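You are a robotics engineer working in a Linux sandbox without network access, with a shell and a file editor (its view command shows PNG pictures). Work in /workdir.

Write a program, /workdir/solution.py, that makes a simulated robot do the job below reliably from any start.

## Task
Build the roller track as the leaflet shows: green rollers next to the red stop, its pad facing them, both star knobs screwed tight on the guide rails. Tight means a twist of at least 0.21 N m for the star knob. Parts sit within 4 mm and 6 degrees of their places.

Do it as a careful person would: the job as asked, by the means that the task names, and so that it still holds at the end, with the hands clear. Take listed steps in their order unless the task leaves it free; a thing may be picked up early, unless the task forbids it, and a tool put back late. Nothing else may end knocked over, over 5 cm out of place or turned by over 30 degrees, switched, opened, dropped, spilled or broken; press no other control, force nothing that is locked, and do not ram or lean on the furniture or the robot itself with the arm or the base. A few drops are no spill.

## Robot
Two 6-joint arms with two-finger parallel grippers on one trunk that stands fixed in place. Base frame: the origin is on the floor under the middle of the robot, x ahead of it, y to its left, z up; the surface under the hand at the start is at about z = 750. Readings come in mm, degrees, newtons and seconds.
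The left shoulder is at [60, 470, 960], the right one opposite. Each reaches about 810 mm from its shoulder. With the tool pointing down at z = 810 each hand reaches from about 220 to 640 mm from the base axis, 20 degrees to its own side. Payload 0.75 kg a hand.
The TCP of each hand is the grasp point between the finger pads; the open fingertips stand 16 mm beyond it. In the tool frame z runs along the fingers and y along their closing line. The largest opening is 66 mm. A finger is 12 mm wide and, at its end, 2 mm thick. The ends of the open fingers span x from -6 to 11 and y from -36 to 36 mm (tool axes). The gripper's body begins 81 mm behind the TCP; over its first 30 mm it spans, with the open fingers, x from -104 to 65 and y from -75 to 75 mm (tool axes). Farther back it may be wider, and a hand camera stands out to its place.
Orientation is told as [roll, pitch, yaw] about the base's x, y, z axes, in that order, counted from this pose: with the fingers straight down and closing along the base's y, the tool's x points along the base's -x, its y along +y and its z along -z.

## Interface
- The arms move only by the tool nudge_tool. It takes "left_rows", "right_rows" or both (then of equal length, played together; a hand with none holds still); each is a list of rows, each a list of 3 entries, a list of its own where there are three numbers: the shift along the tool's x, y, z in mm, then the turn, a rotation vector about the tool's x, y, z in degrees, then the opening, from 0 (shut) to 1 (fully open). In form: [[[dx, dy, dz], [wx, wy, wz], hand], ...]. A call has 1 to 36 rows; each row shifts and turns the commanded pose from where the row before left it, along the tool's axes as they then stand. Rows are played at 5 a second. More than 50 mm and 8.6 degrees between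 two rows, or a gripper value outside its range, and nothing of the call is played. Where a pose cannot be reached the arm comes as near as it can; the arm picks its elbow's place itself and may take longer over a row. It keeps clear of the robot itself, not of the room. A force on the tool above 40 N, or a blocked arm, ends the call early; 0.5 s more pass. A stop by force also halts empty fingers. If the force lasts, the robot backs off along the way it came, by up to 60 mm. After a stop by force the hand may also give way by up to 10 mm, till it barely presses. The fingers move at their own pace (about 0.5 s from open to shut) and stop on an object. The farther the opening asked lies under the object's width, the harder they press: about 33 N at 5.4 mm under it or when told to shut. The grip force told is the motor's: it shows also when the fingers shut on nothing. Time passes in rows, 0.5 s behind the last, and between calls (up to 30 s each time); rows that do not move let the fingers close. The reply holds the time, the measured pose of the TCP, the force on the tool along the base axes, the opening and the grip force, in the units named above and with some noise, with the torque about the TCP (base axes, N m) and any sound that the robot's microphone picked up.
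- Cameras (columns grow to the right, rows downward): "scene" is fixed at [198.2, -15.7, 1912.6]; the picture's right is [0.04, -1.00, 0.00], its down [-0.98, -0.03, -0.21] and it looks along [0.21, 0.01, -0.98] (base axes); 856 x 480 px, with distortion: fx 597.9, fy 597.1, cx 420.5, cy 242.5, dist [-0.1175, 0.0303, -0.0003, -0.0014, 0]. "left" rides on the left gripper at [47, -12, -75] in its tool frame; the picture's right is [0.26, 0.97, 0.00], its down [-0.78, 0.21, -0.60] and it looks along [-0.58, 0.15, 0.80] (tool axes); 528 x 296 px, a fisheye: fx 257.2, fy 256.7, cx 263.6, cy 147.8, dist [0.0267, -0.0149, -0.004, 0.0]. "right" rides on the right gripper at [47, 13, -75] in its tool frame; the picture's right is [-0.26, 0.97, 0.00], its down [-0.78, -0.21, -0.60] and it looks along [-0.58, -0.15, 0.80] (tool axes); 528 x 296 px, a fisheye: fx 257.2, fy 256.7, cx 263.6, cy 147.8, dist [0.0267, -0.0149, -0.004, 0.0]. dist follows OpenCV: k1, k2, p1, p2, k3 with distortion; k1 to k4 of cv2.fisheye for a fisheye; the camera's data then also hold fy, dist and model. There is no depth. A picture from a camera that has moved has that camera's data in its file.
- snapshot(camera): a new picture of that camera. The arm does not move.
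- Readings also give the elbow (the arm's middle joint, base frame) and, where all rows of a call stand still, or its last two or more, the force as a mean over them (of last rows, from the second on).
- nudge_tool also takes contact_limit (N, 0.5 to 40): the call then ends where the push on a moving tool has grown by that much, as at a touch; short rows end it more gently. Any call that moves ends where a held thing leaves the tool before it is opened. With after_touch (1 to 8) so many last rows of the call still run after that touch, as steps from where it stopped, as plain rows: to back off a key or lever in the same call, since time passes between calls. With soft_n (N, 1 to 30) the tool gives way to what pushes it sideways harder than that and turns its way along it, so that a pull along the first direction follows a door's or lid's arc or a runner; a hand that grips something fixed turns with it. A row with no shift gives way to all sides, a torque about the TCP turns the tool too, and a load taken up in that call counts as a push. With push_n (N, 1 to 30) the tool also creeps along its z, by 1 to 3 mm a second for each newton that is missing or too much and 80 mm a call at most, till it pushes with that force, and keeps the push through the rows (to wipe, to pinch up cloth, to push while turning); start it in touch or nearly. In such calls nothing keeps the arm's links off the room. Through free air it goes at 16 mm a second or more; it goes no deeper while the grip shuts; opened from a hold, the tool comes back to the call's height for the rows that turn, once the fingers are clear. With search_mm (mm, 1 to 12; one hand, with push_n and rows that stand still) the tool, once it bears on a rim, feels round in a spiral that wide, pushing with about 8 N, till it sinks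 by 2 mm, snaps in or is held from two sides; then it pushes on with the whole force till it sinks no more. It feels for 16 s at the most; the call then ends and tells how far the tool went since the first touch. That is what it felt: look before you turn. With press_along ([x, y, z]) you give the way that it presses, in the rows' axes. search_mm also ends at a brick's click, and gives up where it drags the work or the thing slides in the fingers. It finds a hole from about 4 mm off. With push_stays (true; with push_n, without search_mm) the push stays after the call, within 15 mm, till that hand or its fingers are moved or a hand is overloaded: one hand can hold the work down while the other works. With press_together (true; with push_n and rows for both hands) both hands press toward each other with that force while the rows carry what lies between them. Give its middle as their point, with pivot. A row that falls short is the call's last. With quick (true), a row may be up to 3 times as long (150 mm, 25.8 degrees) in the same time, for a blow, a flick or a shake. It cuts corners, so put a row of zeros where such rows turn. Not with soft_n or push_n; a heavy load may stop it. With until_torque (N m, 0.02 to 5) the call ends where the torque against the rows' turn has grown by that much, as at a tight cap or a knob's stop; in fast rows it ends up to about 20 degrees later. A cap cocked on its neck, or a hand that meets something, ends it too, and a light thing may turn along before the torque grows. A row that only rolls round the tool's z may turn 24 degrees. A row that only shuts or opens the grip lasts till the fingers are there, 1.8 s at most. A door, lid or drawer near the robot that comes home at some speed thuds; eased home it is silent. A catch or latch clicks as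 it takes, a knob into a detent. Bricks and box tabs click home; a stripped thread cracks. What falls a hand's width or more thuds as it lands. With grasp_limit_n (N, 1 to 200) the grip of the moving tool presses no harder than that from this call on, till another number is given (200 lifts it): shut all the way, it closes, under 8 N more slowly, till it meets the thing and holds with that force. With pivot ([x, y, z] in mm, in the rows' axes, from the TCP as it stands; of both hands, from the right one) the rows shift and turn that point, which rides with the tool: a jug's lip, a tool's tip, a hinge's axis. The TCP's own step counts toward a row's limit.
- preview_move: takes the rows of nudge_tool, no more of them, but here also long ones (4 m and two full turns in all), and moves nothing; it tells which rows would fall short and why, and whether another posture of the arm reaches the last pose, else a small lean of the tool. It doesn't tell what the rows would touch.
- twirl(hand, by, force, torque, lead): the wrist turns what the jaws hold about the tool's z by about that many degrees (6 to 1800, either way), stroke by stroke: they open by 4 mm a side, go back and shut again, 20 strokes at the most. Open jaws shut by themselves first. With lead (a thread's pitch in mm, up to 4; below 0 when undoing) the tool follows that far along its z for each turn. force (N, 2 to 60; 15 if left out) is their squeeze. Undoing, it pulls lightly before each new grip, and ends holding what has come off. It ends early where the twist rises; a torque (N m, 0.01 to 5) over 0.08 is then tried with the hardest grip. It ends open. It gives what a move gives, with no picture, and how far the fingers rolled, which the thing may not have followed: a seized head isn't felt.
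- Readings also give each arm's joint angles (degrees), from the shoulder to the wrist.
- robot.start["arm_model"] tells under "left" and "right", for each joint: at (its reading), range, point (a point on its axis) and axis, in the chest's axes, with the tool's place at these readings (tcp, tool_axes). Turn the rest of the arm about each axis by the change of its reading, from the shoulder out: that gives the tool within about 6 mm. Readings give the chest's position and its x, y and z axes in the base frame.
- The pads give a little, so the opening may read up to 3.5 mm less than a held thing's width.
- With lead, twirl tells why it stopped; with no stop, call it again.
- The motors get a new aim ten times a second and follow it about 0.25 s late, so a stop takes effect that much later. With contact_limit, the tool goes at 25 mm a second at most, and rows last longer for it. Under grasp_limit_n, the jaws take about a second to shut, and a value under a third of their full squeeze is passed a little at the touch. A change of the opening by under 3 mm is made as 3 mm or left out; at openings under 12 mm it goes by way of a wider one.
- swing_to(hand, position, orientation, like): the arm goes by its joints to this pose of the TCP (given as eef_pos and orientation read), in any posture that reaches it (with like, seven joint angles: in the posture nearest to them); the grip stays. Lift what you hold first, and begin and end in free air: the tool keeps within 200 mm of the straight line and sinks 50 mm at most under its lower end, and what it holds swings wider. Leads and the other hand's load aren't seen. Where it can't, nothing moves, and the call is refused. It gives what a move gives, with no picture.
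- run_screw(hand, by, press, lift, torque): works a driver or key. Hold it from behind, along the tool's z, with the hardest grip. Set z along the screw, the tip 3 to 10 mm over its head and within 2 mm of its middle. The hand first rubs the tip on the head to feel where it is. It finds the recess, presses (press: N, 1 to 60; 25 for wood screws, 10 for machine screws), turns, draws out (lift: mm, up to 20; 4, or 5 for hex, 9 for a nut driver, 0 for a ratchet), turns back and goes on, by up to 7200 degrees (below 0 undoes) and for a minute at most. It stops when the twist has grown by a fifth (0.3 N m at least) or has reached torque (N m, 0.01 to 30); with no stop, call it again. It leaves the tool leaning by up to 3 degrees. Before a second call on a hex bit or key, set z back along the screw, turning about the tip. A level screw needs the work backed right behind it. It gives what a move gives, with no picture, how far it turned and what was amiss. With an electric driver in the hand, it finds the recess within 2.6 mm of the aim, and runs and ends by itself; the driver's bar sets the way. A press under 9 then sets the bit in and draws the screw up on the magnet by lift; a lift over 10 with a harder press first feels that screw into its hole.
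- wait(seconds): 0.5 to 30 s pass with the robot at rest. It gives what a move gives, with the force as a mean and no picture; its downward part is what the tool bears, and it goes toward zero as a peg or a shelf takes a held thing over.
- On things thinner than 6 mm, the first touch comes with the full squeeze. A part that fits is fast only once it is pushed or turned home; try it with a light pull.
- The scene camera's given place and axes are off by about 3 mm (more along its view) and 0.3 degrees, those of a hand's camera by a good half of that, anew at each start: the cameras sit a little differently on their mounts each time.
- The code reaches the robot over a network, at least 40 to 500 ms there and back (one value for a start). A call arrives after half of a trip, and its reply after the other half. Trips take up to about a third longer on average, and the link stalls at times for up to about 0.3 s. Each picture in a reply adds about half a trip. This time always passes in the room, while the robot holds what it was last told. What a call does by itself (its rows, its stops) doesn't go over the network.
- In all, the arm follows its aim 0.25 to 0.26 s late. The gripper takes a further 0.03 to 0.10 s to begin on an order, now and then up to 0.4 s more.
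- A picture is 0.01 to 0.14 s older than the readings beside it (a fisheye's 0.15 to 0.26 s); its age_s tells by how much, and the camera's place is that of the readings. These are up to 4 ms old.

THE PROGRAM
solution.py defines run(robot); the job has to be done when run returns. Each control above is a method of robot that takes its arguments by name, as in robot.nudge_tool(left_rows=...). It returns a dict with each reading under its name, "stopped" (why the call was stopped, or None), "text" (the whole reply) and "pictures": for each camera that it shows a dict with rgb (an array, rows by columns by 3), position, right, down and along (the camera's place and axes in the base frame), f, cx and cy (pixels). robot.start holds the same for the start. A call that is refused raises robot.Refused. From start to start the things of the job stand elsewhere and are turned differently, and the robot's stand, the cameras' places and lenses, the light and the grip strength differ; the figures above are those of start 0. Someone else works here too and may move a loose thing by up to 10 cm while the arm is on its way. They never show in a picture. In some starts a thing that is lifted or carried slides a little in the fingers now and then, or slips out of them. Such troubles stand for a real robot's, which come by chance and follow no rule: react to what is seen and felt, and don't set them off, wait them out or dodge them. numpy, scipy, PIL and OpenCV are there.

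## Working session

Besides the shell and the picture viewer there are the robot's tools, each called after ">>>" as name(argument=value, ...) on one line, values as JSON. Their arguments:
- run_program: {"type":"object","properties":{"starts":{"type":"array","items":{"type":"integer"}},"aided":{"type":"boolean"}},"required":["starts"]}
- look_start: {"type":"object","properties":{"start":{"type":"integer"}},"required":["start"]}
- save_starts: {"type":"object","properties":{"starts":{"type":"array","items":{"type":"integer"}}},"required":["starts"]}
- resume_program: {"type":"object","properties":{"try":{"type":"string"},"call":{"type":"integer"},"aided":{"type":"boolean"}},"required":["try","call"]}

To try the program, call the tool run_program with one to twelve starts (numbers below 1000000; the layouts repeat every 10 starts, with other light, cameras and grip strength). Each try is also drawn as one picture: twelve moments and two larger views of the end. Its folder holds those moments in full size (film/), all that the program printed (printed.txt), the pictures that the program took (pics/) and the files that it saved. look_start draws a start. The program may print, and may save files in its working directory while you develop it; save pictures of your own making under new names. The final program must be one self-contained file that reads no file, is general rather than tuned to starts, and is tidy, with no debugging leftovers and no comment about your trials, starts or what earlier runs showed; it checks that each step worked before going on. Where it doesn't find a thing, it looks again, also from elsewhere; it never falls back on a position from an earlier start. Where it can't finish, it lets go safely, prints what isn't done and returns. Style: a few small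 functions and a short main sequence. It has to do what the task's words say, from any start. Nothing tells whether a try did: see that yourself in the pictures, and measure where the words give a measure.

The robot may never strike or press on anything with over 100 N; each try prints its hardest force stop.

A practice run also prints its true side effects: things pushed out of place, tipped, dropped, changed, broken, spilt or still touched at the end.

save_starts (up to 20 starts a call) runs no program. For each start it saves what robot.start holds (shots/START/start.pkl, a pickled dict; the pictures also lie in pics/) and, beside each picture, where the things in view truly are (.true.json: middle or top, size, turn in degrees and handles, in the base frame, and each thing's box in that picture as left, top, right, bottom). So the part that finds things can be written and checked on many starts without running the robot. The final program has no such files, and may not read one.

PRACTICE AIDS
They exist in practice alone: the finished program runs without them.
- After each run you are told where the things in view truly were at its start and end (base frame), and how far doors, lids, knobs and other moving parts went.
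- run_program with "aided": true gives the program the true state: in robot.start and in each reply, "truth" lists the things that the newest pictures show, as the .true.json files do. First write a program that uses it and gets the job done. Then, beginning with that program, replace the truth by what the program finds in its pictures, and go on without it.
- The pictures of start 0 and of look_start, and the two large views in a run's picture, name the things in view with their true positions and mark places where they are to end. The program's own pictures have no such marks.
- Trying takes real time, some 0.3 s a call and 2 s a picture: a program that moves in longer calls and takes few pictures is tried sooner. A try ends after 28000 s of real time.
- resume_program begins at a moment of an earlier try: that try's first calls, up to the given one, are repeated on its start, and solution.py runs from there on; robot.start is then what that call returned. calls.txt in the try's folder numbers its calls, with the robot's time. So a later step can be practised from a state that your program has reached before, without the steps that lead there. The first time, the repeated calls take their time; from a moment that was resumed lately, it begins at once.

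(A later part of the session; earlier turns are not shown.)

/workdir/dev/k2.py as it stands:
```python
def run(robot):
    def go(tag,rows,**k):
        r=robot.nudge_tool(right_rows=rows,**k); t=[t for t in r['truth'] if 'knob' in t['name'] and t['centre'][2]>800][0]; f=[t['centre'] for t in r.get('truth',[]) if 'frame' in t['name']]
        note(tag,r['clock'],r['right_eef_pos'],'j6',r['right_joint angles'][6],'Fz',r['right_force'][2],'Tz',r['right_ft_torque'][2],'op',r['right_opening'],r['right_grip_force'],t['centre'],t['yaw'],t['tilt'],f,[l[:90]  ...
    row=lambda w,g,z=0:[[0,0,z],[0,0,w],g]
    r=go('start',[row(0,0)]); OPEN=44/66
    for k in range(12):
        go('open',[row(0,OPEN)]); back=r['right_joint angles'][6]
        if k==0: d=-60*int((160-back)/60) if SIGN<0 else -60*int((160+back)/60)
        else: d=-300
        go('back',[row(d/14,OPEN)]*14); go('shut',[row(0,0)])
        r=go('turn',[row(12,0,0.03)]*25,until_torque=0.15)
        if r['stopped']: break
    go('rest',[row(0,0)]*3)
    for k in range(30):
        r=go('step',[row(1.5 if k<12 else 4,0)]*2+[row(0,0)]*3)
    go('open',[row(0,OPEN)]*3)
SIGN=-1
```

```bash
cd /workdir/dev; sed -i 's/^SIGN=-1/SIGN=1/' k2.py; ./go 10 - k2.py; tail -5 ../solution.py; cat mk; cat py; cat S.py; cat ed.py
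```

```text
_run=globals().get('run')
def run(robot):
    try: _run(Rec(robot))
    except Exception: note(traceback.format_exc()[-900:])
    finally: save()
#!/bin/bash
cd /workdir/dev; cat ../src/[a-y]_*.py "$@" rec.py > ../solution.py
#!/bin/bash
cd /workdir/dev; export OMP_NUM_THREADS=1 OPENBLAS_NUM_THREADS=1; (echo "from S import *"; cat) | timeout ${1:-550} python3 -
# loads the source parts into this namespace
import glob,sys,pickle,json,time
for _f in sorted(glob.glob('/workdir/src/[a-z]_*.py')): exec(compile(open(_f).read(),_f,'exec'))
from util import *
np.set_printoptions(suppress=True,linewidth=200,precision=2)
def rd(r,h): return pose(r[h+'_eef_pos'], Rotation.from_euler('xyz', r[h+'_orientation'], degrees=True).as_matrix() @ DOWN)
def start(s): return pickle.load(open(f'/workdir/shots/{s}/start.pkl','rb'))
def draw(view,things,s=2.0,gamma=0.8,blockers=()):
    im=cv2.resize(view.lens['rgb'],None,fx=s,fy=s,interpolation=cv2.INTER_CUBIC); im=(255*(im/255.)**gamma).astype(np.uint8)
    cs,_=cv2.findContours(cv2.resize(view.free,None,fx=s,fy=s),cv2.RETR_LIST,cv2.CHAIN_APPROX_NONE); cv2.drawContours(im,cs,-1,(0,160,160),1)
    for t in things:
        m=Matches(view,t,list(things)+list(blockers),2); w=m.pull(0.8)[3]
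        for p,k in zip(m.pixels,w):
            cv2.circle(im,tuple((((p+.5)*s-.5)*8).astype(int)),8,(0,255,0) if k>0.4 else (255,0,0),-1,cv2.LINE_AA,3)
    return im
class Fake:
    def __init__(s,st): s.start=st
def truth(s):
    d={}
    for f in sorted(glob.glob(f'/workdir/shots/{s%10}/pics/*.true.json'))+sorted(glob.glob(f'/workdir/shots/{s%10+10}/pics/*.true.json')):
        j=json.load(open(f)); j=j if isinstance(j,list) else j.get('things',j)
        for t in j: d.setdefault((t['name'],round(t['centre'][0]/8),round(t['centre'][1]/8)),t)
    return list(d.values())
def log(d): return pickle.load(open(glob.glob(f'/workdir/runs/{d}')[0]+'/log.pkl','rb'))
NOTES=[]
def note(*a): NOTES.append(' '.join(f'{x:.2f}' if isinstance(x,(float,np.floating)) else str(x) for x in a))
KIND={'steel roller':'steel','green brake roller':'green','red end stop':'stop','yellow guide rail':'rail','star knob':'knob','blue track frame':'frame','roller track board':'board'}
def compare(b,T):
    o=[]
    for p in b.parts:
        t=min((t for t in T if KIND.get(t['name'])==p.kind),key=lambda t:norm(t['centre']-p.T[:3,3])); e=norm(t['centre']-p.T[:3,3])
        o.append(f"{p.kind[:3]} {e:.0f}/{p.support:.2f}"+(f"/t{angle(p.T[:3,2],Z):.0f}:{t['tilt']}" if p.kind in('stop','knob') else '')+(f"/h{heading(p.T[:,0]):.0f}" if p.kind=='rail' else '')+('!!' if e>20 else ''))
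    return ' '.join(o)+' MISSING '*any(b.missing(k) for k in COUNTS)+' '.join(k for k in COUNTS if b.missing(k))
def true_bench(s):
    b=_tb(s); b.home=b.board.T; b.frame.riders=b.fitted; return b
def _tb(s):
    b=Bench(Fake(start(s))); T=log(f'008_start{20+s%10}')[0][2]['truth']
    for t in T:
        k=KIND.get(t['name']); R=rot(t['yaw']*Z)
        if k=='board': b.board=Thing(k,pose(t['centre']))
        elif k=='frame': b.frame=Thing(k,pose(t['centre']-41*Z,R))
        elif k in('steel','green'): b.parts.append(Thing(k,pose(t['centre'],R@rot(90*Z))))
        elif k=='stop': P=pose(t['centre'],{2:rot(-52*Z)@rot(90*X),4:rot(8*Z)@rot(-90*X)}.get(s%10,R@rot(90*Z))); b.parts.append(Thing(k,P@pose(-4*Y)))
        elif k: b.parts.append(Thing(k,pose(t['centre'],R@rot(t['tilt']*X))))
    return b
def show(legs): return ' > '.join(f"{l.arm.hand[0]}[w{l.grasp.width:.0f} x{l.grasp.tool[0,3]:.0f} t{angle((l.start@l.grasp.tool)[:3,2],-Z):.0f}/{angle((l.end@l.grasp.tool)[:3,2],-Z):.0f}]@{l.end[0,3]:.0f},{l.end[1,3]:.0f}"+'^'*int(l.end[2,3]>900) for l in legs)
def shot(*a): pass
def mark(*a): pass
def shots(d):
    L=log(d); out={}
    for i,h,T,M,free,things,load,op,kind in pickle.load(open(glob.glob(f'/workdir/runs/{d}')[0]+'/shots.pkl','rb')):
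        v=View(L[i][2]['pictures'][h],T,M); v.free=np.unpackbits(free).reshape(v.free.shape); v.things=[Thing(*t) for t in things]; v.load=load and Thing(load[0],T@load[1]); v.opening=op; v.kind=kind; v.truth=L[i][2].get('truth'); out[i]=v
    return out
def bare(v):
    u=View(v.lens,v.T,v.mount)
    for k,s in(('finger+',1),('finger-',-1)): u.cover(SHAPES[k],v.T@pose(s*v.opening/2*Y))
    return u
def loaderr(d):
    for i,v in shots(d).items():
        if v.load and v.truth:
            F=next(t for t in v.things if t.kind=='frame'); tf=[t for t in v.truth if KIND.get(t['name'])=='frame']; tp=[t for t in v.truth if KIND.get(t['name'])==v.load.kind]
            if not tf or not tp: continue
            tp=min(tp,key=lambda t:norm(t['centre']-v.load.T[:3,3])); c=apply(v.load.T,4*Y*(v.load.kind=='stop'))
            print(i,v.load.kind,'believed-true',(c-F.T[:3,3]-41*Z)-(np.subtract(tp['centre'],tf[0]['centre'])),'true',tp['centre'],tp.get('yaw'),tp.get('tilt'))
import glob
def sub(a,b,f=None,n=1):
    hits=[p for p in sorted(glob.glob('/workdir/src/*.py')) if a in open(p).read() and (f is None or '/src/'+f in p)]
    assert len(hits)==1,(a[:70],hits); s=open(hits[0]).read(); assert n==0 or s.count(a)==n,(a[:70],s.count(a)); open(hits[0],'w').write(s.replace(a,b))
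def fn(name,new,f=None):
    "replace a whole def (function or method)"
    import re
    hits=[(p,m) for p in sorted(glob.glob('/workdir/src/*.py')) if f is None or '/src/'+f in p for m in re.finditer(r'^( *)def '+name+r'\(.*\n(?:(?:\1 +.*)?\n)*',open(p).read(),re.M)]
    assert len(hits)==1,(name,hits); p,m=hits[0]; s=open(p).read(); old=m.group(0); tail=old[len(old.rstrip('\n')):]
    open(p,'w').write(s[:m.start()]+(new.strip('\n')+tail if new.strip() else '')+s[m.end():])
```

```bash
cd /workdir; cat src/i_bench.py src/j_routes.py src/l_job.py
```

```text
# ---------------------------------------------------------------- the bench

FIXED = doubt(0, 0)
LEVEL = doubt((1, 1, 0), (0, 0, 0.2))
NUDGED = doubt((3, 3, 0.3), (0.1, 0.1, 1))
SHIFTED = doubt((15, 15, 0), (0, 0, 4))
ASKEW = doubt((4, 4, 2), (3, 3, 5))
LOOSE = doubt((12, 12, 5), (4, 4, 12))
SLIPPED = doubt((4, 0.3, 4), (1, 6, 1))
SLIPS = [pose((x, 0, z), rot(tilt * Y)) for x, z in ((0, 0), (0, 7), (12, 0), (-12, 0)) for tilt in (-24, -12, 0, 12, 24)]
GONE, SEEN, GOOD = 0.3, 0.45, 0.6  # levels of support


class Lost(Snag):
    """A thing is not where it was."""


def sits(T, seat):
    off = difference(T, seat)
    return norm(off[:3]) < 3.5 and norm(off[3:]) < 5


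class Bench:
    """The robot and what it knows of the things before it."""

    def __init__(self, robot):
        self.robot = robot
        self.arms = self.left, self.right = Arm(robot, "left"), Arm(robot, "right")
        self.left.other, self.right.other = self.right, self.left
        picture = robot.start["pictures"]["scene"]
        self.scene = View(picture, camera_pose(picture))
        self.board = self.frame = self.home = None
        self.parts, self.lost, self.fitted = [], [], {}
        self.chance = np.random.default_rng(0)

    def things(self, without=()):
        """All that is on the table."""
        things = dict.fromkeys([self.board, *(self.frame.pieces() if self.frame else ()), *self.parts])
        return [thing for thing in things if thing not in (*self.held(), *without)]

    def held(self):
        return [arm.part for arm in self.arms if arm.part]

    def loose(self):
        return self.things([self.board, *self.frame.pieces()])

    def room(self, *without):
        return Room(self.things(without) + [Thing("fittings", self.board.T), Thing("leaflet", self.home), Thing("trunk", np.eye(4))])

    def missing(self, kind):
        return COUNTS[kind] - sum(part.kind == kind for part in self.parts)

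    def park(self, arm):
        """Folds an arm where it hides least of the table from the scene camera."""
        table = box(range(240, 730, 60), range(-600, 601, 60), [TABLE + 20])

        def hidden(q):
            hides = [t.shape.hides(apply(inv(t.T), self.scene.eye), apply(inv(t.T), table), 10) for t in arm.outline(q)]
            return np.any(hides, axis=0).sum() + abs(q[0]) / 50

        postures = [FOLDED_WITH_LOAD] if arm.part else [np.r_[turn * arm.side, FOLDED[1:]] for turn in range(-45, 76, 15)]
        if abs(arm.q - postures[0])[1:].max() > 8:
            arm.travel(arm.tool_at(min(postures, key=hidden), arm.errors))

    def overview(self):
        """A picture from the scene camera, with the arms out of the way."""
        for arm in self.arms:
            self.park(arm)
        self.scene = View(self.robot.snapshot(camera="scene")["pictures"]["scene"], self.scene.T, unsure=doubt(1, 0.05))
        for thing in self.left.outline(self.left.q) + self.right.outline(self.right.q):
            self.scene.cover(thing.shape, thing.T)
        return self.scene

    def hand_view(self, arm):
        """A picture from a hand's camera; it also shows how the hand now holds its load."""
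        view = View(self.robot.snapshot(camera=arm.hand)["pictures"][arm.hand], arm.T, arm.mount, q=arm.q)
        for thing in arm.fingers(arm.T) + arm.other.outline(arm.other.q):
            view.cover(thing.shape, thing.T)
        if arm.load:
            view.T = np.eye(4)
            for slips in ([np.eye(4)], SLIPS):
                load = best_fit([view], arm.load.kind, slips @ arm.load.T, SLIPPED, 16)
                note("  load", difference(load.T, arm.load.T), load.support, load.samples)
                if load.support > GOOD:
                    break
            arm.load = load if load.support > SEEN else arm.load
            view.cover(arm.load.shape, arm.load.T)
        view.T, view.doubt = arm.T, doubt(1, 0.3)
        return view

    def glance(self, arm, thing, unsure, reach=10):
        """Tells whether a new picture from a hand shows a thing, and if so takes over the poses that it shows."""
        view = self.hand_view(arm)
        things = {t: t.T for t in (self.board, self.frame, thing)}
        self.board.doubt, self.frame.doubt, thing.doubt = NUDGED, NUDGED, unsure
        known = arm.errors, arm.doubt
        before = arm.T
        arm.learn(view, list(things), reach, self.things())
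        note("  look", thing.kind, difference(thing.T, things[thing]), thing.support, thing.samples, "arm", difference(arm.T, before)[:3])
        shot(self, arm, view, thing)
        if thing.support < SEEN:
            arm.errors, arm.doubt = known
        for t in things:
            t.T = t.T if min(t.support, thing.support) >= SEEN else things[t]
        return thing.support >= SEEN

    def look(self, arm, thing, unsure, reach=10):
        if not self.glance(arm, thing, unsure, reach):
            raise Lost(thing)

    def vantage(self, arm, T):
        """The pose near T from which a hand's camera sees most of the frame, past its fingers and its load."""
        view = View(self.robot.start["pictures"][arm.hand], np.eye(4), arm.mount)
        for thing in arm.fingers() + [arm.load]:
            view.cover(thing.shape, thing.T)

        def worth(T):
            view.T = T
            slopes = Matches(view, self.frame, self.things(), 0).pull(1)[1][:, :2]
            return np.linalg.eigvalsh(slopes.T @ slopes)[0] / (3 + min(strain(arm.joints(T)), 9))

        return max((arm.lifted(moved(T, 45 * spin[:3, 0])) for spin in spins(45)), key=worth)

    def views_from_afar(self, arm, targets):
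        """Views of these points, from postures that differ as much as may be."""
        turns = [rot(yaw * Z) @ rot(pitch * Y) @ rot(roll * X) @ DOWN
                 for yaw in range(0, 360, 30) for pitch in (-15, 5, 25) for roll in (-15, 15)]
        room, postures, views = self.room(), [arm.q], []
        for target in [] if arm.part else targets:
            self.park(arm.other)
            tools = np.array([arm.lifted(pose(target - R @ [-50, 0, 210], R)) for R in turns])
            novelty = np.min([np.minimum(abs(arm.joints(tools) - q), 60).sum(1) for q in postures], axis=0)
            efforts = room.effort(arm, tools) - novelty / 80
            if np.isfinite(efforts.min()):
                arm.travel(tools[efforts.argmin()])
                postures.append(arm.q)
                views.append(self.hand_view(arm))
        return views

    def sweep(self, arm):
        """Views of an arm's half of the table."""
        spots = np.array([(0, 130), (-90, 400), (-90, 100), (90, 460), (60, 180), (-20, 330)]) * [1, arm.side]
        spots = spots + self.chance.uniform(-30, 30, spots.shape)
        return self.views_from_afar(arm, apply(self.board.T, np.pad(spots, ((0, 0), (0, 1)))))

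    def find_large(self, kind, views, witnesses):
        """The board or the frame, as the views suggest it and the witnesses (views) bear it out."""
        poses = distinct(sightings(views, kind, np.eye(4), np.full(MAP_SIZE, BOARD_TOP), norm(MAP_POINTS - (490, 0), axis=2) < 280), 3)
        return best_fit(witnesses, kind, [T if T[0, 0] > 0 else T @ turned(180 * Z) for T in poses], SHIFTED, 10)

    def find(self, kind, views, on_frame=False):
        """Adds the missing parts of a kind that the views show, beside the frame or on it."""
        room = Room([self.board, self.frame, *self.fitted])
        ground = room.far if on_frame else room.heights
        allowed = (abs(MAP_POINTS - self.board.T[:2, 3] - (40, 0)) < (245, 640)).all(2) & ((room.about > BOARD_TOP + 4) == on_frame)
        rests = [pose(height * Z, rot(tilt)) for tilt, height, _ in RESTS[kind][:2 if kind == "stop" else 1]]
        hits = [hit for T in rests for hit in sightings(views, kind, T, ground, allowed)]
        found = [best_fit(views, kind, [part.T], LOOSE, 10, self.things()) for part in self.lost[-2:] if part.kind == kind]
        found = [part for k, part in enumerate(found) if part.support > GOOD and self.vacant(kind, part.T, found[:k])]
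        for T in [T for T in distinct(hits, 40) if self.vacant(kind, T)][:10]:
            if sum(part.support > 0.75 for part in found) < self.missing(kind):
                part = self.identify(kind, T, views, ground)
                note("  cand", kind, part.T[:3, 3].round(), part.support, part.samples)
                found = sorted(found + [part], key=lambda part: -part.support)
                found = [part for k, part in enumerate(found) if self.vacant(kind, part.T, found[:k])]
        self.parts += [part for part in found if part.support > GOOD][:self.missing(kind)]

    def identify(self, kind, T, views, ground):
        """The way of lying that the views bear out best, for a part that was sighted at about this pose."""
        levels = set(ground[cells(T[:3, 3] + box((-5, 5), (-5, 5), [0]))].round())
        feet = [pose([*T[:2, 3], level], rot(heading(T[:, 0]) * Z)) for level in levels]
        poses = [foot @ spin @ pose(height * Z, rot(tilt)) for foot in feet for tilt, height, period in RESTS[kind]
                 for spin in spins(30 if kind == "knob" else 180, period)]
        shown = [len(Matches(view, Thing(kind, T), self.things(), 0).points) for view in views]
        views = [views[k] for k in np.argsort(shown)[-5:]]
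        upright = best_fit(views, kind, poses, doubt((12, 12, 0.3), (1, 1, 12)), 14, self.things())
        return best_fit(views, kind, [upright.T], LOOSE, 8, self.things())

    def vacant(self, kind, T, others=()):
        """Whether a part at this pose would be clear of all that is known."""
        corners = SHAPES[kind].solids[0][1]
        core = apply(T, box(*np.outer(corners.max(0), np.linspace(-0.6, 0.6, 5))))
        return all(thing.shape.distance(apply(inv(thing.T), core)).min() > 0 for thing in [*self.things([self.board]), *others])

    def calibrate(self, sweeps):
        """Teaches the arms their errors from their views, those with most of the frame first."""
        for arm, views in zip(self.arms, sweeps):
            for view in sorted(views, key=lambda view: -len(Matches(view, self.frame, [], 0).points)):
                arm.forget_spot()
                arm.learn(view, self.things())
                note("  cal", arm.hand, self.board.support, self.frame.support, self.frame.samples)

    def review(self, spot):
        """Looks again at all that is near a spot, and searches for what is not where it was."""
        arm = min(self.arms, key=lambda arm: (bool(arm.part), norm(arm.shoulder - spot)))
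        spot = np.r_[spot[:2], BOARD_TOP]
        views = self.views_from_afar(arm, spot + [(-50, -50, 0), (-50, 50, 0), (30, 0, 0)])
        self.settle_in(views, [arm] * len(views))
        for part in self.things([self.board, self.frame]):
            if norm(part.T[:3, 3] - spot) < 200:
                self.confirm(part, views)
        self.search(views)

    def settle_in(self, views, arms):
        """Adds a scene view to new hand views, makes sure of board and frame, and fits the views to them."""
        views.append(self.overview())
        shift = np.eye(4)
        for thing in (self.board, self.frame):
            others = self.things([thing])
            seen = best_fit(views, thing.kind, [shift @ thing.T], SHIFTED, 12, others, thing.riders)
            if seen.support < GOOD:
                found = self.find_large(thing.kind, views, views).T
                poses = [seen.T] + [T for T in found @ spins(180) if T[:3, 0] @ thing.T[:3, 0] > 0]
                poses += [moved(shift @ thing.T, 25 * spin[:3, 0]) for spin in spins(60)]
                seen = best_fit(views, thing.kind, poses, SHIFTED, 20, others, thing.riders)
            note("  again", thing.kind, difference(seen.T, thing.T), seen.support)
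            if seen.support < SEEN:
                raise Lost(thing)
            shift, thing.T = seen.T @ inv(thing.T), seen.T
        for arm, view in zip(arms, views):
            self.board.doubt, self.frame.doubt = NUDGED, LEVEL
            arm.learn(view, [self.board, self.frame], blockers=self.things())

    def confirm(self, part, views):
        """Notes if a part has left its seat, and forgets a loose one that the views do not show where it was."""
        seen = best_fit(views, part.kind, [part.T], ASKEW, 8, self.things([part]))
        note("  confirm", part.kind, difference(seen.T, part.T), seen.support, seen.samples)
        if seen.samples > 60:
            if seen.support < GONE or seen.support > GOOD and not sits(seen.T, part.T):
                self.fitted.pop(part, None)
            if seen.support > GOOD:
                part.T = seen.T
            elif part not in self.fitted:
                self.forget(part)

    def forget(self, part):
        self.parts.remove(part)
        self.fitted.pop(part, None)
        self.lost.append(part)

    def search(self, views):
        """Finds the missing parts: in these views, and else in new ones of the whole table."""
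        for arms in ([], self.arms):
            sweeps = [(arm, view) for arm in arms if any(map(self.missing, COUNTS)) for view in self.sweep(arm)]
            if sweeps:
                more = [view for _, view in sweeps]
                self.settle_in(more, [arm for arm, _ in sweeps])
                views = views + more
            for on_frame, kind in itertools.product((False, True), COUNTS):
                if self.missing(kind):
                    self.find(kind, views, on_frame)

    def survey(self):
        scene = self.overview()
        self.board = self.find_large("board", [scene], [scene])
        self.home = self.board.T
        sweeps = [self.sweep(arm) for arm in self.arms]
        views = sum(sweeps, [scene])
        self.frame = self.find_large("frame", views, [scene])
        self.board.doubt, self.frame.doubt = NUDGED, FIXED
        self.calibrate(sweeps)
        self.frame = best_fit(views, "frame", [self.frame.T @ spin for spin in spins(180)], FIXED, 3, riders=self.fitted)
        self.home = self.board.T
        scene.doubt = doubt(4, 0.3)
        fit([scene], self.things(), 6)
        self.search(views)


# ---------------------------------------------------------------- grasps and routes

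PLAY = 10.0  # how much wider than a part the fingers open
REGRIP = 6.0  # the effort of changing the grip
# Where parts can be held: closing axis, width, the point between the pads, and how far the tips reach past that point.
ROLLER_HOLDS = [(Y, 30, (0, 0, 0), 9), (Y, 30, (0, 0, 0), 6)]
HOLDS = {
    "steel": ROLLER_HOLDS, "green": ROLLER_HOLDS,
    "knob": [(axis, width, (0, 0, z), bite) for axis, head in ((Y, 30), (X, 33))
             for width, z, bite in ((head, 6, 7), (head, 0.5, 5), (17.2, -8, 6))],
    "rail": [(Y, 30, (x, 0, 2), 6) for x in (-30, -15)] + [(Z, 20, (x, 0, 0), 4) for x in (-35, 35)],
    "stop": [(Y, 20, (x, 4, 16), 8) for x in (-35, -15, 0, 15, 35)] + [(Y, 12, (x, 0, -16), 8) for x in (-35, 0, 35)]
            + [(Z, 60, (x, y, 0), 5) for x in (-40, 0, 40) for y in (-2, 2)],
}
ROLLER_TURNS = [spin @ turned(a * X) for spin in spins(180) for a in range(-40, 41, 10)]
SAME = {"steel": ROLLER_TURNS, "green": ROLLER_TURNS, "knob": spins(60), "rail": spins(360), "stop": spins(360)}
MEETINGS = [pose((x, 0, 990)) @ yaw @ turned(pitch * Y) @ turned(roll * X)
            for x in (400,) for yaw in spins(30) for pitch in range(-75, 76, 30) for roll in range(0, 360, 30)]

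Grasp = namedtuple("Grasp", "tool width effort")
Leg = namedtuple("Leg", "arm grasp start end")


@functools.cache
def grasps(kind):
    """The ways to hold a part, as poses of the tool on the part."""
    found = []
    for (axis, width, point, bite), side, tilt in itertools.product(HOLDS[kind], (1, -1), range(0, 360, 15)):
        across = rot(tilt * axis) @ np.roll(axis, 1)
        R = np.column_stack([across, side * axis, np.cross(across, side * axis)])
        tool = pose(point, R) @ pose((bite - 16) * Z)
        lever = norm(np.cross(point, axis))
        askance = abs(apply(tool, (47, 0, -75))[0]) * (kind != "knob")
        fingers, body = (SHAPES[kind].distance(apply(tool, p)).min() for p in (finger_points(width), BODY_POINTS))
        if fingers > -0.5 and body > 8 and (SAME[kind] is not ROLLER_TURNS or R[2, 2] < -0.4):
            found.append(Grasp(tool, width, (lever / 30) ** 2 + 4 / bite + askance / 50 + 3 * R[0, 2] ** 2 * (kind != "knob")))
    return found


def hand_balls(grasp):
    """Middles and radii of balls that cover an open hand."""
    finger = np.array([(2, 2, 10, 10), (2, 6, -6, 13), (0, 12, -25, 19), (-12, 17, -52, 22), (14, 17, -52, 22)])
    balls = [(finger + (0, grasp.width / 2 + PLAY / 2, 0, 0)) * (1, side, 1, 1) for side in (1, -1)]
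    balls += [(0, y, -97, 34) for y in (-52, 0, 52)] + [(x, 0, -104, 38) for x in (-78, -40)] + [(48, 0, -88, 32)]
    balls = np.vstack(balls + [(0, 0, z, 52) for z in (-140, -200)])
    return apply(grasp.tool, balls[:, :3]), balls[:, 3]


def clashes(these, those):
    """The effort of having two hands in these and those grasps at once; infinite where they would touch."""
    middles, radii = (np.concatenate(x) for x in zip(*map(hand_balls, those)))
    gaps = np.array([(cdist(middles, m) - r - radii[:, None]).reshape(len(those), -1).min(1) for m, r in map(hand_balls, these)])
    return np.where(gaps > 0, 3 * np.exp(-abs(gaps) / 10), np.inf)


def free_spots(bench, part, room):
    """Poses in which a part can be set down on the board, clear of all else."""
    spots = []
    for tilt, height, period in RESTS[part.kind][:2 if part.kind == "knob" else 1]:
        middles = apply(bench.board.T, box(range(-150, 151, 15), range(-420, 421, 15), [height]))
        for spin in spins(30, period):
            R = (spin @ turned(tilt))[:3, :3]
            outline = cells(middles[:, None] + part.shape.points[::20] @ R.T)
            free = middles[((abs(room.heights[outline] - BOARD_TOP) < 3) & (room.far[outline] < BOARD_TOP + 3)).all(1)]
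            spots += [pose(middle, R) for middle in np.random.default_rng(len(spots)).permutation(free)[:20]]
    return spots


class Routes:
    """The easiest ways to get a part into each grasp of each arm, by setting it down or handing it over if need be."""

    def __init__(self, bench, part, regrips):
        if SAME[part.kind] is ROLLER_TURNS:
            part.T = part.T @ turned(heading(part.T[2, 2:0:-1] * (1, -1)) * X)
        self.bench, self.part, self.room = bench, part, bench.room(part)
        self.nodes = list(itertools.product(bench.arms, grasps(part.kind)))
        count = len(self.nodes)
        graph = np.full((count + 1, count + 1), np.inf)
        self.places, self.via = [part.T], np.zeros(graph.shape, int)
        held = [arm.part is part and arm.grasp is grasp for arm, grasp in self.nodes]
        graph[-1, :-1] = np.where(held, 1, np.inf) if any(held) else self.efforts([part.T]).min(1)
        if regrips:
            meeting = np.full((count, count), np.inf)
            meeting[:count // 2, count // 2:] = meeting[count // 2:, :count // 2] = clashes(*[grasps(part.kind)] * 2)
            self.connect(graph, free_spots(bench, part, self.room), np.zeros((count, count)))
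            self.connect(graph, MEETINGS[::len(SAME[part.kind]) | 1], meeting)
        graph[:, :-1] += [grasp.effort for _, grasp in self.nodes]
        self.costs, self.before = dijkstra(graph, indices=count, return_predecessors=True)

    def efforts(self, places):
        """How hard it is to hold the part: by place, by the turn that leaves it the same, and by node."""
        tools, widths, _ = map(np.array, zip(*grasps(self.part.kind)))
        tools = (np.reshape(places, (-1, 1, 4, 4)) @ SAME[self.part.kind])[:, :, None] @ tools
        return np.concatenate([self.room.effort(arm, tools, np.minimum(widths + PLAY, WIDE_OPEN)) for arm in self.bench.arms], axis=2)

    def connect(self, graph, places, extra):
        for T, efforts in zip(places, self.efforts(places).min(1)):
            able = np.flatnonzero(np.isfinite(efforts))
            pairs = np.ix_(able, able)
            costs = efforts[able, None] + efforts[able] + extra[pairs] + REGRIP
            self.via[pairs] = np.where(costs < graph[pairs], len(self.places), self.via[pairs])
            graph[pairs] = np.minimum(costs, graph[pairs])
            self.places.append(T)

    def best(self, goals, to_screw=False):
        """The effort and the legs of the easiest route to any of the goals."""
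        unfit = [np.inf if to_screw and norm(grasp.tool[:3, 3] - 15 * Z) > 1 else 0 for _, grasp in self.nodes]
        totals = self.costs[:-1] + unfit + 2 * self.efforts(goals)
        if not np.isfinite(totals).any():
            return np.inf, []
        goal, turn, node = np.unravel_index(totals.argmin(), totals.shape)
        turns = SAME[self.part.kind]
        legs, end = [], goals[goal] @ turns[turn]
        while True:
            before = self.before[node]
            place = self.places[self.via[before, node]]
            easiest = self.efforts([place])[0].argmin(0)
            legs.insert(0, Leg(*self.nodes[node], place @ turns[easiest[node]], end))
            if before == len(self.nodes):
                return totals.min(), legs
            node, end = before, place @ turns[easiest[before]]


# ---------------------------------------------------------------- the job

def steps(bench):
    """The leaflet's steps, as the kind of each part and its seat on the frame."""
    def base(seat):
        return (bench.frame.T @ seat)[:3, 3]

    rollers = [pose((x, 0, 42.5), rot(90 * Z)) for x in NOTCHES]
    sides = sorted((pose(y * Y) for y in (RAIL_Y, -RAIL_Y)), key=lambda side: base(side)[0])
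    return ([("steel", seat) for seat in sorted(rollers[:4], key=lambda seat: base(seat)[1])]
            + [("green", seat) for seat in sorted(rollers[4:], key=lambda seat: base(seat)[1])]
            + [("stop", pose((STOP_SLOT, 0, 61), rot(90 * Z)))]
            + [("rail", side @ pose((WALL_TOP + 10) * Z)) for side in sides]
            + [("knob", side @ pose((STUD_X, 0, WALL_TOP + 33))) for side in sides[::-1]])


def choose(bench, kind, seat):
    """The part to use for a seat, and its route there."""
    options = [(np.inf, None, [])]
    for regrips in (False, True):
        for part in bench.held() or bench.loose():
            if part.kind == kind:
                effort, legs = Routes(bench, part, regrips).best([bench.frame.T @ seat], kind == "knob")
                options.append((effort + abs(part.T[1, 3]) / 60, part, legs))
        effort, part, legs = min(options, key=lambda option: option[0])
        note("choose", kind, effort, len(legs))
        if effort < 22:
            break
    return part, legs


def set_aside(bench, part):
    """Lays a part on a free spot of the board."""
    for regrips in (False, True):
        routes = Routes(bench, part, regrips)
        legs = routes.best(free_spots(bench, part, routes.room))[1]
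        if legs:
            return carry(bench, part, legs, bench.board)
    raise Snag("there is no place to lay a part aside")


def advance(bench, kind, seat):
    """Makes the next move toward filling a seat; where it is out of reach, toward drawing the board near."""
    if kind not in ("rail", "knob") or np.isfinite(screwing(bench, bench.frame.T)):
        part, legs = choose(bench, kind, seat)
        if legs:
            return carry(bench, part, legs, bench.frame)
    if bench.missing(kind):
        raise Snag("a part is not to be found")
    station = handy_station(bench)
    for part in bench.held() + in_the_way(bench, station):
        return set_aside(bench, part)
    slide_board(bench, station)


def recover(bench, snag):
    """Frees the hands of what they do not hold firmly, and looks how things stand now."""
    suspects = [thing for thing in snag.args if isinstance(thing, Thing)]
    spot = (suspects or [max(bench.arms, key=lambda arm: norm(arm.q[1:] - FOLDED[1:]))])[0].T[:3, 3]
    for arm in bench.arms:
        arm.play(arm.still(3))
        if arm.part and abs(arm.opening - arm.grasp.width) > 5:
            suspects.append(arm.part)
        if arm.grip < WIDE_OPEN and (arm.part in (None, *suspects) or arm.other.part):
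            let_go(arm)
    for part in set(suspects) & set(bench.parts):
        bench.forget(part)
    bench.review(spot)


def fill(bench, kind, seat):
    """Fills a seat with a part of that kind, trying again after each snag; tells whether it is filled."""
    snag = None
    for _ in range(14):
        try:
            if snag:
                recover(bench, snag)
                snag = None
            if any(norm((seat - filled)[:3, 3]) < 8 for filled in bench.fitted.values()):
                return True
            mark(bench)
            advance(bench, kind, seat)
        except (Snag, bench.robot.Refused) as new:
            note("SNAG", new.args and getattr(new.args[0], "kind", new.args[0]))
            snag = new
    return False
```

>>> resume_program(try="014_start45", call=113, aided=true)

```text
start 45: the program ran to its end; ended at 372 s after 65 calls; force stops 0; side effects: none; picture: runs/015_start45/film.png
truly, at the start (base frame, mm): blue track frame middle [425.0, -20.0, 803.0], turned -90.0 degrees; steel roller middle [291.0, 149.0, 777.0], turned -1.0 degrees; steel roller middle [365.0, 374.0, 777.0], turned -90.0 degrees; steel roller middle [525.0, 244.0, 777.0], turned -90.0 degrees; steel roller middle [525.0, 374.0, 777.0], turned -90.0 degrees; green brake roller middle [365.0, 309.0, 777.0], turned -90.0 degrees; green brake roller middle [525.0, 309.0, 777.0], turned -90.0 degrees; red end stop middle [605.0, -397.0, 792.0], turned 66.0 degrees; yellow guide rail middle [445.0, -256.0, 772.0], turned -180.0 degrees; yellow guide rail middle [445.0, -322.0, 772.0], turned -180.0 degrees; star knob middle [318.0, -444.0, 775.0], turned 165.0 degrees; star knob middle [393.0, -383.0, 775.0], turned 24.0 degrees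; roller track board middle [445.0, -20.0, 762.0], turned -90.0 degrees
truly, at the end (base frame, mm): blue track frame middle [422.0, -23.0, 803.0], turned -89.0 degrees; steel roller middle [291.0, 149.0, 777.0], turned -1.0 degrees; steel roller middle [365.0, 374.0, 777.0], turned -90.0 degrees; steel roller middle [525.0, 244.0, 777.0], turned -90.0 degrees; steel roller middle [525.0, 374.0, 777.0], turned -90.0 degrees; green brake roller middle [365.0, 309.0, 777.0], turned -90.0 degrees; green brake roller middle [525.0, 309.0, 777.0], turned -90.0 degrees; red end stop middle [605.0, -397.0, 792.0], turned 66.0 degrees; yellow guide rail middle [342.0, -24.0, 822.0], turned -89.0 degrees; yellow guide rail middle [445.0, -322.0, 772.0], turned -180.0 degrees; star knob middle [318.0, -444.0, 775.0], turned 165.0 degrees; star knob middle [342.0, 6.0, 845.0], turned 52.0 degrees; roller track board middle [445.0, -20.0, 762.0], turned -90.0 degrees; leaflet middle [774.0, 27.0, 883.0], turned -96.0 degrees
truly, parts that move: middle left locker door turns from 0 (shut) to 100 (open) degrees: 0 at the start, 0 to 0 on the way, 0 at the end
```

```bash
cd /workdir; cut -c1-260 runs/015*/notes.txt; cat runs/015*/printed.txt | head
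```

```text
1 start 215.60 [343.0, 14.3, 861.2] j6 -57.00 Fz 5.90 Tz 0.04 op 31.50 33.20 [345.0, 10.0, 851.0] -179.00 0 [[425.0, -20.0, 803.0]] []
2 open 216.60 [341.7, 13.9, 858.4] j6 -57.00 Fz 3.10 Tz 0.00 op 44.50 0.10 [345.0, 10.0, 851.0] -179.00 0 [[425.0, -20.0, 803.0]] []
3 back 220.00 [340.1, 12.3, 854.7] j6 -117.10 Fz 3.40 Tz 0.01 op 44.50 0.10 [345.0, 10.0, 851.0] -179.00 0 [[425.0, -20.0, 803.0]] []
4 shut 221.10 [339.2, 13.2, 854.7] j6 -117.20 Fz 3.70 Tz -0.02 op 31.50 33.20 [345.0, 9.0, 851.0] -178.00 0 [[425.0, -21.0, 803.0]] []
5 turn 229.20 [340.0, 8.0, 853.0] j6 174.90 Fz 6.80 Tz 0.03 op 30.80 33.10 [343.0, 8.0, 850.0] -110.00 0 [[423.0, -22.0, 803.0]] []
6 open 230.20 [340.6, 11.4, 852.7] j6 175.40 Fz 2.20 Tz 0.03 op 44.10 0.00 [343.0, 8.0, 850.0] -110.00 0 [[423.0, -22.0, 803.0]] []
7 back 233.80 [340.4, 11.6, 852.5] j6 -124.40 Fz -1.50 Tz 0.01 op 44.10 0.00 [343.0, 8.0, 850.0] -110.00 0 [[423.0, -22.0, 803.0]] []
8 shut 234.80 [340.6, 11.2, 852.5] j6 -124.50 Fz 0.70 Tz 0.00 op 29.30 33.00 [343.0, 8.0, 850.0] -110.00 0 [[423.0, -21.0, 803.0]] []
9 turn 241.70 [341.1, 10.8, 851.2] j6 174.60 Fz 1.90 Tz 0.05 op 28.90 32.80 [343.0, 8.0, 849.0] -48.00 0 [[423.0, -21.0, 803.0]] []
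10 open 242.80 [340.5, 9.8, 851.1] j6 175.10 Fz -2.50 Tz 0.03 op 43.70 0.10 [343.0, 8.0, 849.0] -48.00 0 [[423.0, -21.0, 803.0]] []
11 back 246.20 [340.7, 10.5, 851.3] j6 -124.20 Fz 0.80 Tz 0.02 op 43.70 0.00 [343.0, 8.0, 849.0] -48.00 0 [[423.0, -21.0, 803.0]] []
12 shut 247.30 [340.4, 11.0, 851.3] j6 -124.40 Fz -0.20 Tz -0.05 op 30.00 33.20 [343.0, 7.0, 849.0] -47.00 0 [[423.0, -22.0, 803.0]] []
13 turn 255.30 [340.9, 10.2, 850.0] j6 174.80 Fz -0.20 Tz 0.07 op 29.60 33.10 [343.0, 7.0, 848.0] 13.00 0 [[423.0, -22.0, 803.0]] []
14 open 256.40 [341.0, 10.1, 850.1] j6 175.10 Fz -1.20 Tz -0.05 op 43.70 0.10 [343.0, 7.0, 848.0] 12.00 0 [[423.0, -22.0, 803.0]] []
15 back 259.90 [341.4, 11.8, 851.5] j6 -124.30 Fz 1.40 Tz -0.03 op 43.70 0.10 [343.0, 7.0, 848.0] 12.00 0 [[423.0, -22.0, 803.0]] []
16 shut 261.40 [341.4, 11.4, 850.6] j6 -124.50 Fz -0.40 Tz -0.01 op 30.00 32.70 [343.0, 7.0, 848.0] 13.00 0 [[423.0, -22.0, 803.0]] []
17 turn 269.90 [341.3, 11.2, 849.2] j6 174.80 Fz -0.30 Tz 0.00 op 30.00 33.20 [343.0, 7.0, 848.0] 75.00 0 [[423.0, -22.0, 803.0]] []
18 open 271.00 [340.4, 9.8, 849.5] j6 175.00 Fz -1.40 Tz -0.02 op 44.10 0.00 [343.0, 7.0, 848.0] 75.00 0 [[423.0, -22.0, 803.0]] []
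19 back 274.50 [340.7, 10.5, 850.3] j6 -124.60 Fz -2.60 Tz 0.06 op 44.10 0.00 [343.0, 7.0, 848.0] 75.00 0 [[423.0, -22.0, 803.0]] []
20 shut 275.50 [340.4, 10.7, 850.3] j6 -124.60 Fz 0.50 Tz -0.01 op 28.90 33.20 [343.0, 7.0, 848.0] 75.00 0 [[423.0, -22.0, 803.0]] []
21 turn 284.00 [340.8, 10.1, 848.6] j6 174.80 Fz 0.40 Tz 0.04 op 28.50 33.30 [343.0, 7.0, 847.0] 136.00 0 [[423.0, -22.0, 803.0]] []
22 open 284.90 [340.8, 9.9, 848.6] j6 175.40 Fz -2.20 Tz 0.02 op 44.50 0.20 [343.0, 7.0, 847.0] 136.00 0 [[423.0, -22.0, 803.0]] []
23 back 288.40 [341.0, 11.0, 849.6] j6 -124.50 Fz -1.00 Tz 0.02 op 44.50 0.20 [343.0, 7.0, 847.0] 136.00 0 [[423.0, -22.0, 803.0]] []
24 shut 289.40 [340.7, 10.8, 849.2] j6 -124.70 Fz -0.40 Tz 0.02 op 30.00 33.10 [343.0, 7.0, 847.0] 136.00 0 [[423.0, -22.0, 803.0]] []
25 turn 297.90 [340.9, 10.3, 847.6] j6 174.80 Fz 0.40 Tz 0.03 op 30.00 33.10 [343.0, 7.0, 846.0] -164.00 0 [[423.0, -22.0, 803.0]] []
26 open 298.90 [340.6, 10.4, 847.7] j6 175.00 Fz -0.50 Tz -0.03 op 44.10 0.00 [343.0, 7.0, 846.0] -164.00 0 [[423.0, -22.0, 803.0]] []
27 back 302.40 [340.0, 10.5, 847.7] j6 -124.40 Fz -1.80 Tz -0.02 op 44.10 0.00 [343.0, 7.0, 846.0] -164.00 0 [[423.0, -22.0, 803.0]] []
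28 shut 303.40 [339.2, 10.2, 848.3] j6 -124.60 Fz 0.60 Tz -0.04 op 29.60 32.90 [343.0, 7.0, 846.0] -163.00 0 [[423.0, -22.0, 803.0]] []
29 turn 310.30 [339.4, 8.2, 846.4] j6 174.40 Fz -0.20 Tz 0.07 op 29.30 33.00 [342.0, 6.0, 845.0] -100.00 0 [[422.0, -22.0, 803.0]] []
30 open 311.40 [339.4, 8.3, 846.5] j6 174.90 Fz -1.80 Tz 0.00 op 44.50 0.00 [342.0, 6.0, 845.0] -101.00 0 [[422.0, -22.0, 803.0]] []
31 back 314.80 [340.4, 9.7, 847.2] j6 -124.50 Fz -1.80 Tz -0.02 op 44.50 0.10 [342.0, 6.0, 845.0] -101.00 0 [[422.0, -22.0, 803.0]] []
32 shut 316.00 [340.5, 9.8, 847.3] j6 -124.90 Fz -0.30 Tz -0.03 op 28.90 33.00 [342.0, 6.0, 845.0] -100.00 0 [[422.0, -23.0, 803.0]] []
33 STOPPED nudge_tool stopped in row 8 (right hand): the torque grew by the amount asked; the commanded pose is now the measured one
33 turn 319.50 [340.4, 9.6, 846.8] j6 -35.30 Fz 1.80 Tz -0.24 op 28.90 33.30 [342.0, 6.0, 845.0] 170.00 0 [[422.0, -23.0, 803.0]] ['stopped in row 8 (right hand): the torque grew by the amount asked; the commanded pose is ']
34 rest 320.70 [340.4, 9.6, 846.8] j6 -35.70 Fz 1.80 Tz -0.18 op 28.90 32.50 [342.0, 6.0, 845.0] 170.00 0 [[422.0, -23.0, 803.0]] []
35 step 322.40 [340.4, 9.6, 846.8] j6 -35.50 Fz 1.50 Tz 0.19 op 28.90 32.90 [342.0, 6.0, 845.0] 170.00 0 [[422.0, -23.0, 803.0]] []
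36 step 324.10 [340.4, 9.6, 846.8] j6 -32.70 Fz 1.70 Tz 0.22 op 28.90 33.00 [342.0, 6.0, 845.0] 167.00 0 [[422.0, -23.0, 803.0]] []
37 step 325.70 [340.4, 9.6, 846.8] j6 -29.80 Fz 1.60 Tz 0.29 op 28.90 32.70 [342.0, 6.0, 845.0] 164.00 0 [[422.0, -23.0, 803.0]] []
38 step 327.40 [340.5, 9.7, 846.8] j6 -27.20 Fz 4.80 Tz 0.36 op 28.90 33.00 [342.0, 6.0, 845.0] 161.00 0 [[422.0, -23.0, 803.0]] []
39 step 329.10 [340.3, 9.6, 846.8] j6 -24.20 Fz -0.50 Tz 0.36 op 28.90 33.00 [342.0, 6.0, 845.0] 158.00 0 [[422.0, -23.0, 803.0]] []
40 step 330.70 [340.4, 9.7, 846.7] j6 -21.40 Fz 1.20 Tz 0.40 op 28.90 33.20 [342.0, 6.0, 845.0] 156.00 0 [[422.0, -23.0, 803.0]] []
41 step 332.40 [340.3, 9.7, 846.8] j6 -19.20 Fz 0.40 Tz 0.48 op 28.90 32.90 [342.0, 6.0, 845.0] 153.00 0 [[422.0, -23.0, 803.0]] []
42 step 334.00 [340.3, 9.6, 846.8] j6 -16.30 Fz 0.60 Tz 0.47 op 28.90 32.50 [342.0, 6.0, 845.0] 151.00 0 [[422.0, -23.0, 803.0]] []
43 step 335.70 [340.3, 9.7, 846.7] j6 -13.80 Fz 2.00 Tz 0.61 op 28.90 32.90 [342.0, 6.0, 845.0] 148.00 0 [[422.0, -23.0, 803.0]] []
44 step 337.30 [340.3, 9.7, 846.7] j6 -11.00 Fz 2.00 Tz 0.65 op 28.90 32.80 [342.0, 6.0, 845.0] 146.00 0 [[422.0, -23.0, 803.0]] []
45 step 339.00 [340.3, 9.7, 846.7] j6 -8.60 Fz -0.10 Tz 0.70 op 28.90 33.20 [342.0, 6.0, 845.0] 143.00 0 [[422.0, -23.0, 803.0]] []
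46 step 340.70 [340.3, 9.7, 846.7] j6 -5.60 Fz 1.40 Tz 0.76 op 28.90 33.00 [342.0, 6.0, 845.0] 140.00 0 [[422.0, -23.0, 803.0]] []
47 step 342.40 [340.3, 9.7, 846.7] j6 1.10 Fz -0.40 Tz 0.89 op 28.90 33.40 [342.0, 6.0, 845.0] 134.00 0 [[422.0, -23.0, 803.0]] []
48 step 344.00 [340.1, 9.8, 846.7] j6 8.40 Fz 0.60 Tz 0.99 op 28.90 32.80 [342.0, 6.0, 845.0] 127.00 0 [[422.0, -23.0, 803.0]] []
49 step 345.60 [340.2, 9.9, 846.7] j6 15.50 Fz 0.40 Tz 1.18 op 28.90 33.50 [342.0, 6.0, 845.0] 120.00 0 [[422.0, -23.0, 803.0]] []
50 step 347.30 [340.2, 9.9, 846.5] j6 23.80 Fz 0.40 Tz 1.18 op 29.60 33.30 [342.0, 6.0, 845.0] 119.00 0 [[422.0, -22.0, 803.0]] []
51 step 349.00 [339.9, 9.8, 846.4] j6 33.00 Fz -0.40 Tz 0.96 op 30.00 33.10 [342.0, 6.0, 845.0] 118.00 0 [[422.0, -22.0, 803.0]] []
52 step 350.60 [340.2, 10.0, 846.2] j6 43.20 Fz 3.70 Tz 0.65 op 29.60 32.80 [342.0, 6.0, 845.0] 118.00 0 [[422.0, -22.0, 803.0]] []
53 step 352.30 [339.9, 9.7, 846.0] j6 51.00 Fz 0.60 Tz 0.65 op 28.90 32.60 [342.0, 6.0, 845.0] 117.00 0 [[422.0, -22.0, 803.0]] []
54 step 354.00 [339.9, 9.7, 845.9] j6 58.00 Fz -0.40 Tz 0.83 op 28.10 33.40 [342.0, 6.0, 845.0] 117.00 0 [[422.0, -22.0, 803.0]] []
55 step 355.60 [339.0, 9.9, 846.0] j6 64.90 Fz 0.50 Tz 1.01 op 28.90 33.10 [342.0, 6.0, 845.0] 117.00 0 [[422.0, -22.0, 803.0]] []
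56 step 357.30 [337.6, 10.5, 845.9] j6 72.20 Fz 4.00 Tz 1.10 op 29.60 32.80 [342.0, 6.0, 845.0] 116.00 0 [[422.0, -22.0, 803.0]] []
57 step 358.90 [336.8, 11.3, 845.9] j6 84.60 Fz 2.60 Tz 0.39 op 29.60 32.80 [342.0, 6.0, 845.0] 106.00 0 [[422.0, -22.0, 803.0]] []
58 step 360.60 [336.8, 11.6, 846.0] j6 92.40 Fz -0.80 Tz 0.39 op 29.60 33.10 [342.0, 6.0, 845.0] 98.00 0 [[422.0, -22.0, 803.0]] []
59 step 362.30 [337.1, 12.0, 845.9] j6 99.70 Fz 0.70 Tz 0.50 op 29.60 32.80 [342.0, 6.0, 845.0] 91.00 0 [[422.0, -22.0, 803.0]] []
60 step 363.90 [337.3, 12.4, 845.9] j6 107.50 Fz 0.80 Tz 0.56 op 29.60 32.60 [342.0, 6.0, 845.0] 83.00 0 [[422.0, -22.0, 803.0]] []
61 step 365.60 [337.5, 12.6, 845.9] j6 115.10 Fz 0.00 Tz 0.58 op 29.60 32.10 [342.0, 6.0, 845.0] 76.00 0 [[422.0, -22.0, 803.0]] []
62 step 367.30 [338.0, 13.0, 845.9] j6 123.30 Fz -0.30 Tz 0.57 op 29.60 32.70 [342.0, 6.0, 845.0] 67.00 0 [[422.0, -23.0, 803.0]] []
63 step 368.90 [338.3, 13.2, 846.0] j6 130.10 Fz -0.20 Tz 0.77 op 29.60 33.00 [342.0, 6.0, 845.0] 61.00 0 [[422.0, -23.0, 803.0]] []
64 step 370.60 [338.7, 13.4, 846.0] j6 138.00 Fz 0.90 Tz 0.79 op 29.60 33.10 [342.0, 6.0, 845.0] 53.00 0 [[422.0, -23.0, 803.0]] []
65 open 372.00 [339.9, 10.7, 846.0] j6 142.90 Fz -0.70 Tz 0.01 op 43.70 0.10 [342.0, 6.0, 845.0] 52.00 0 [[422.0, -23.0, 803.0]] []
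```

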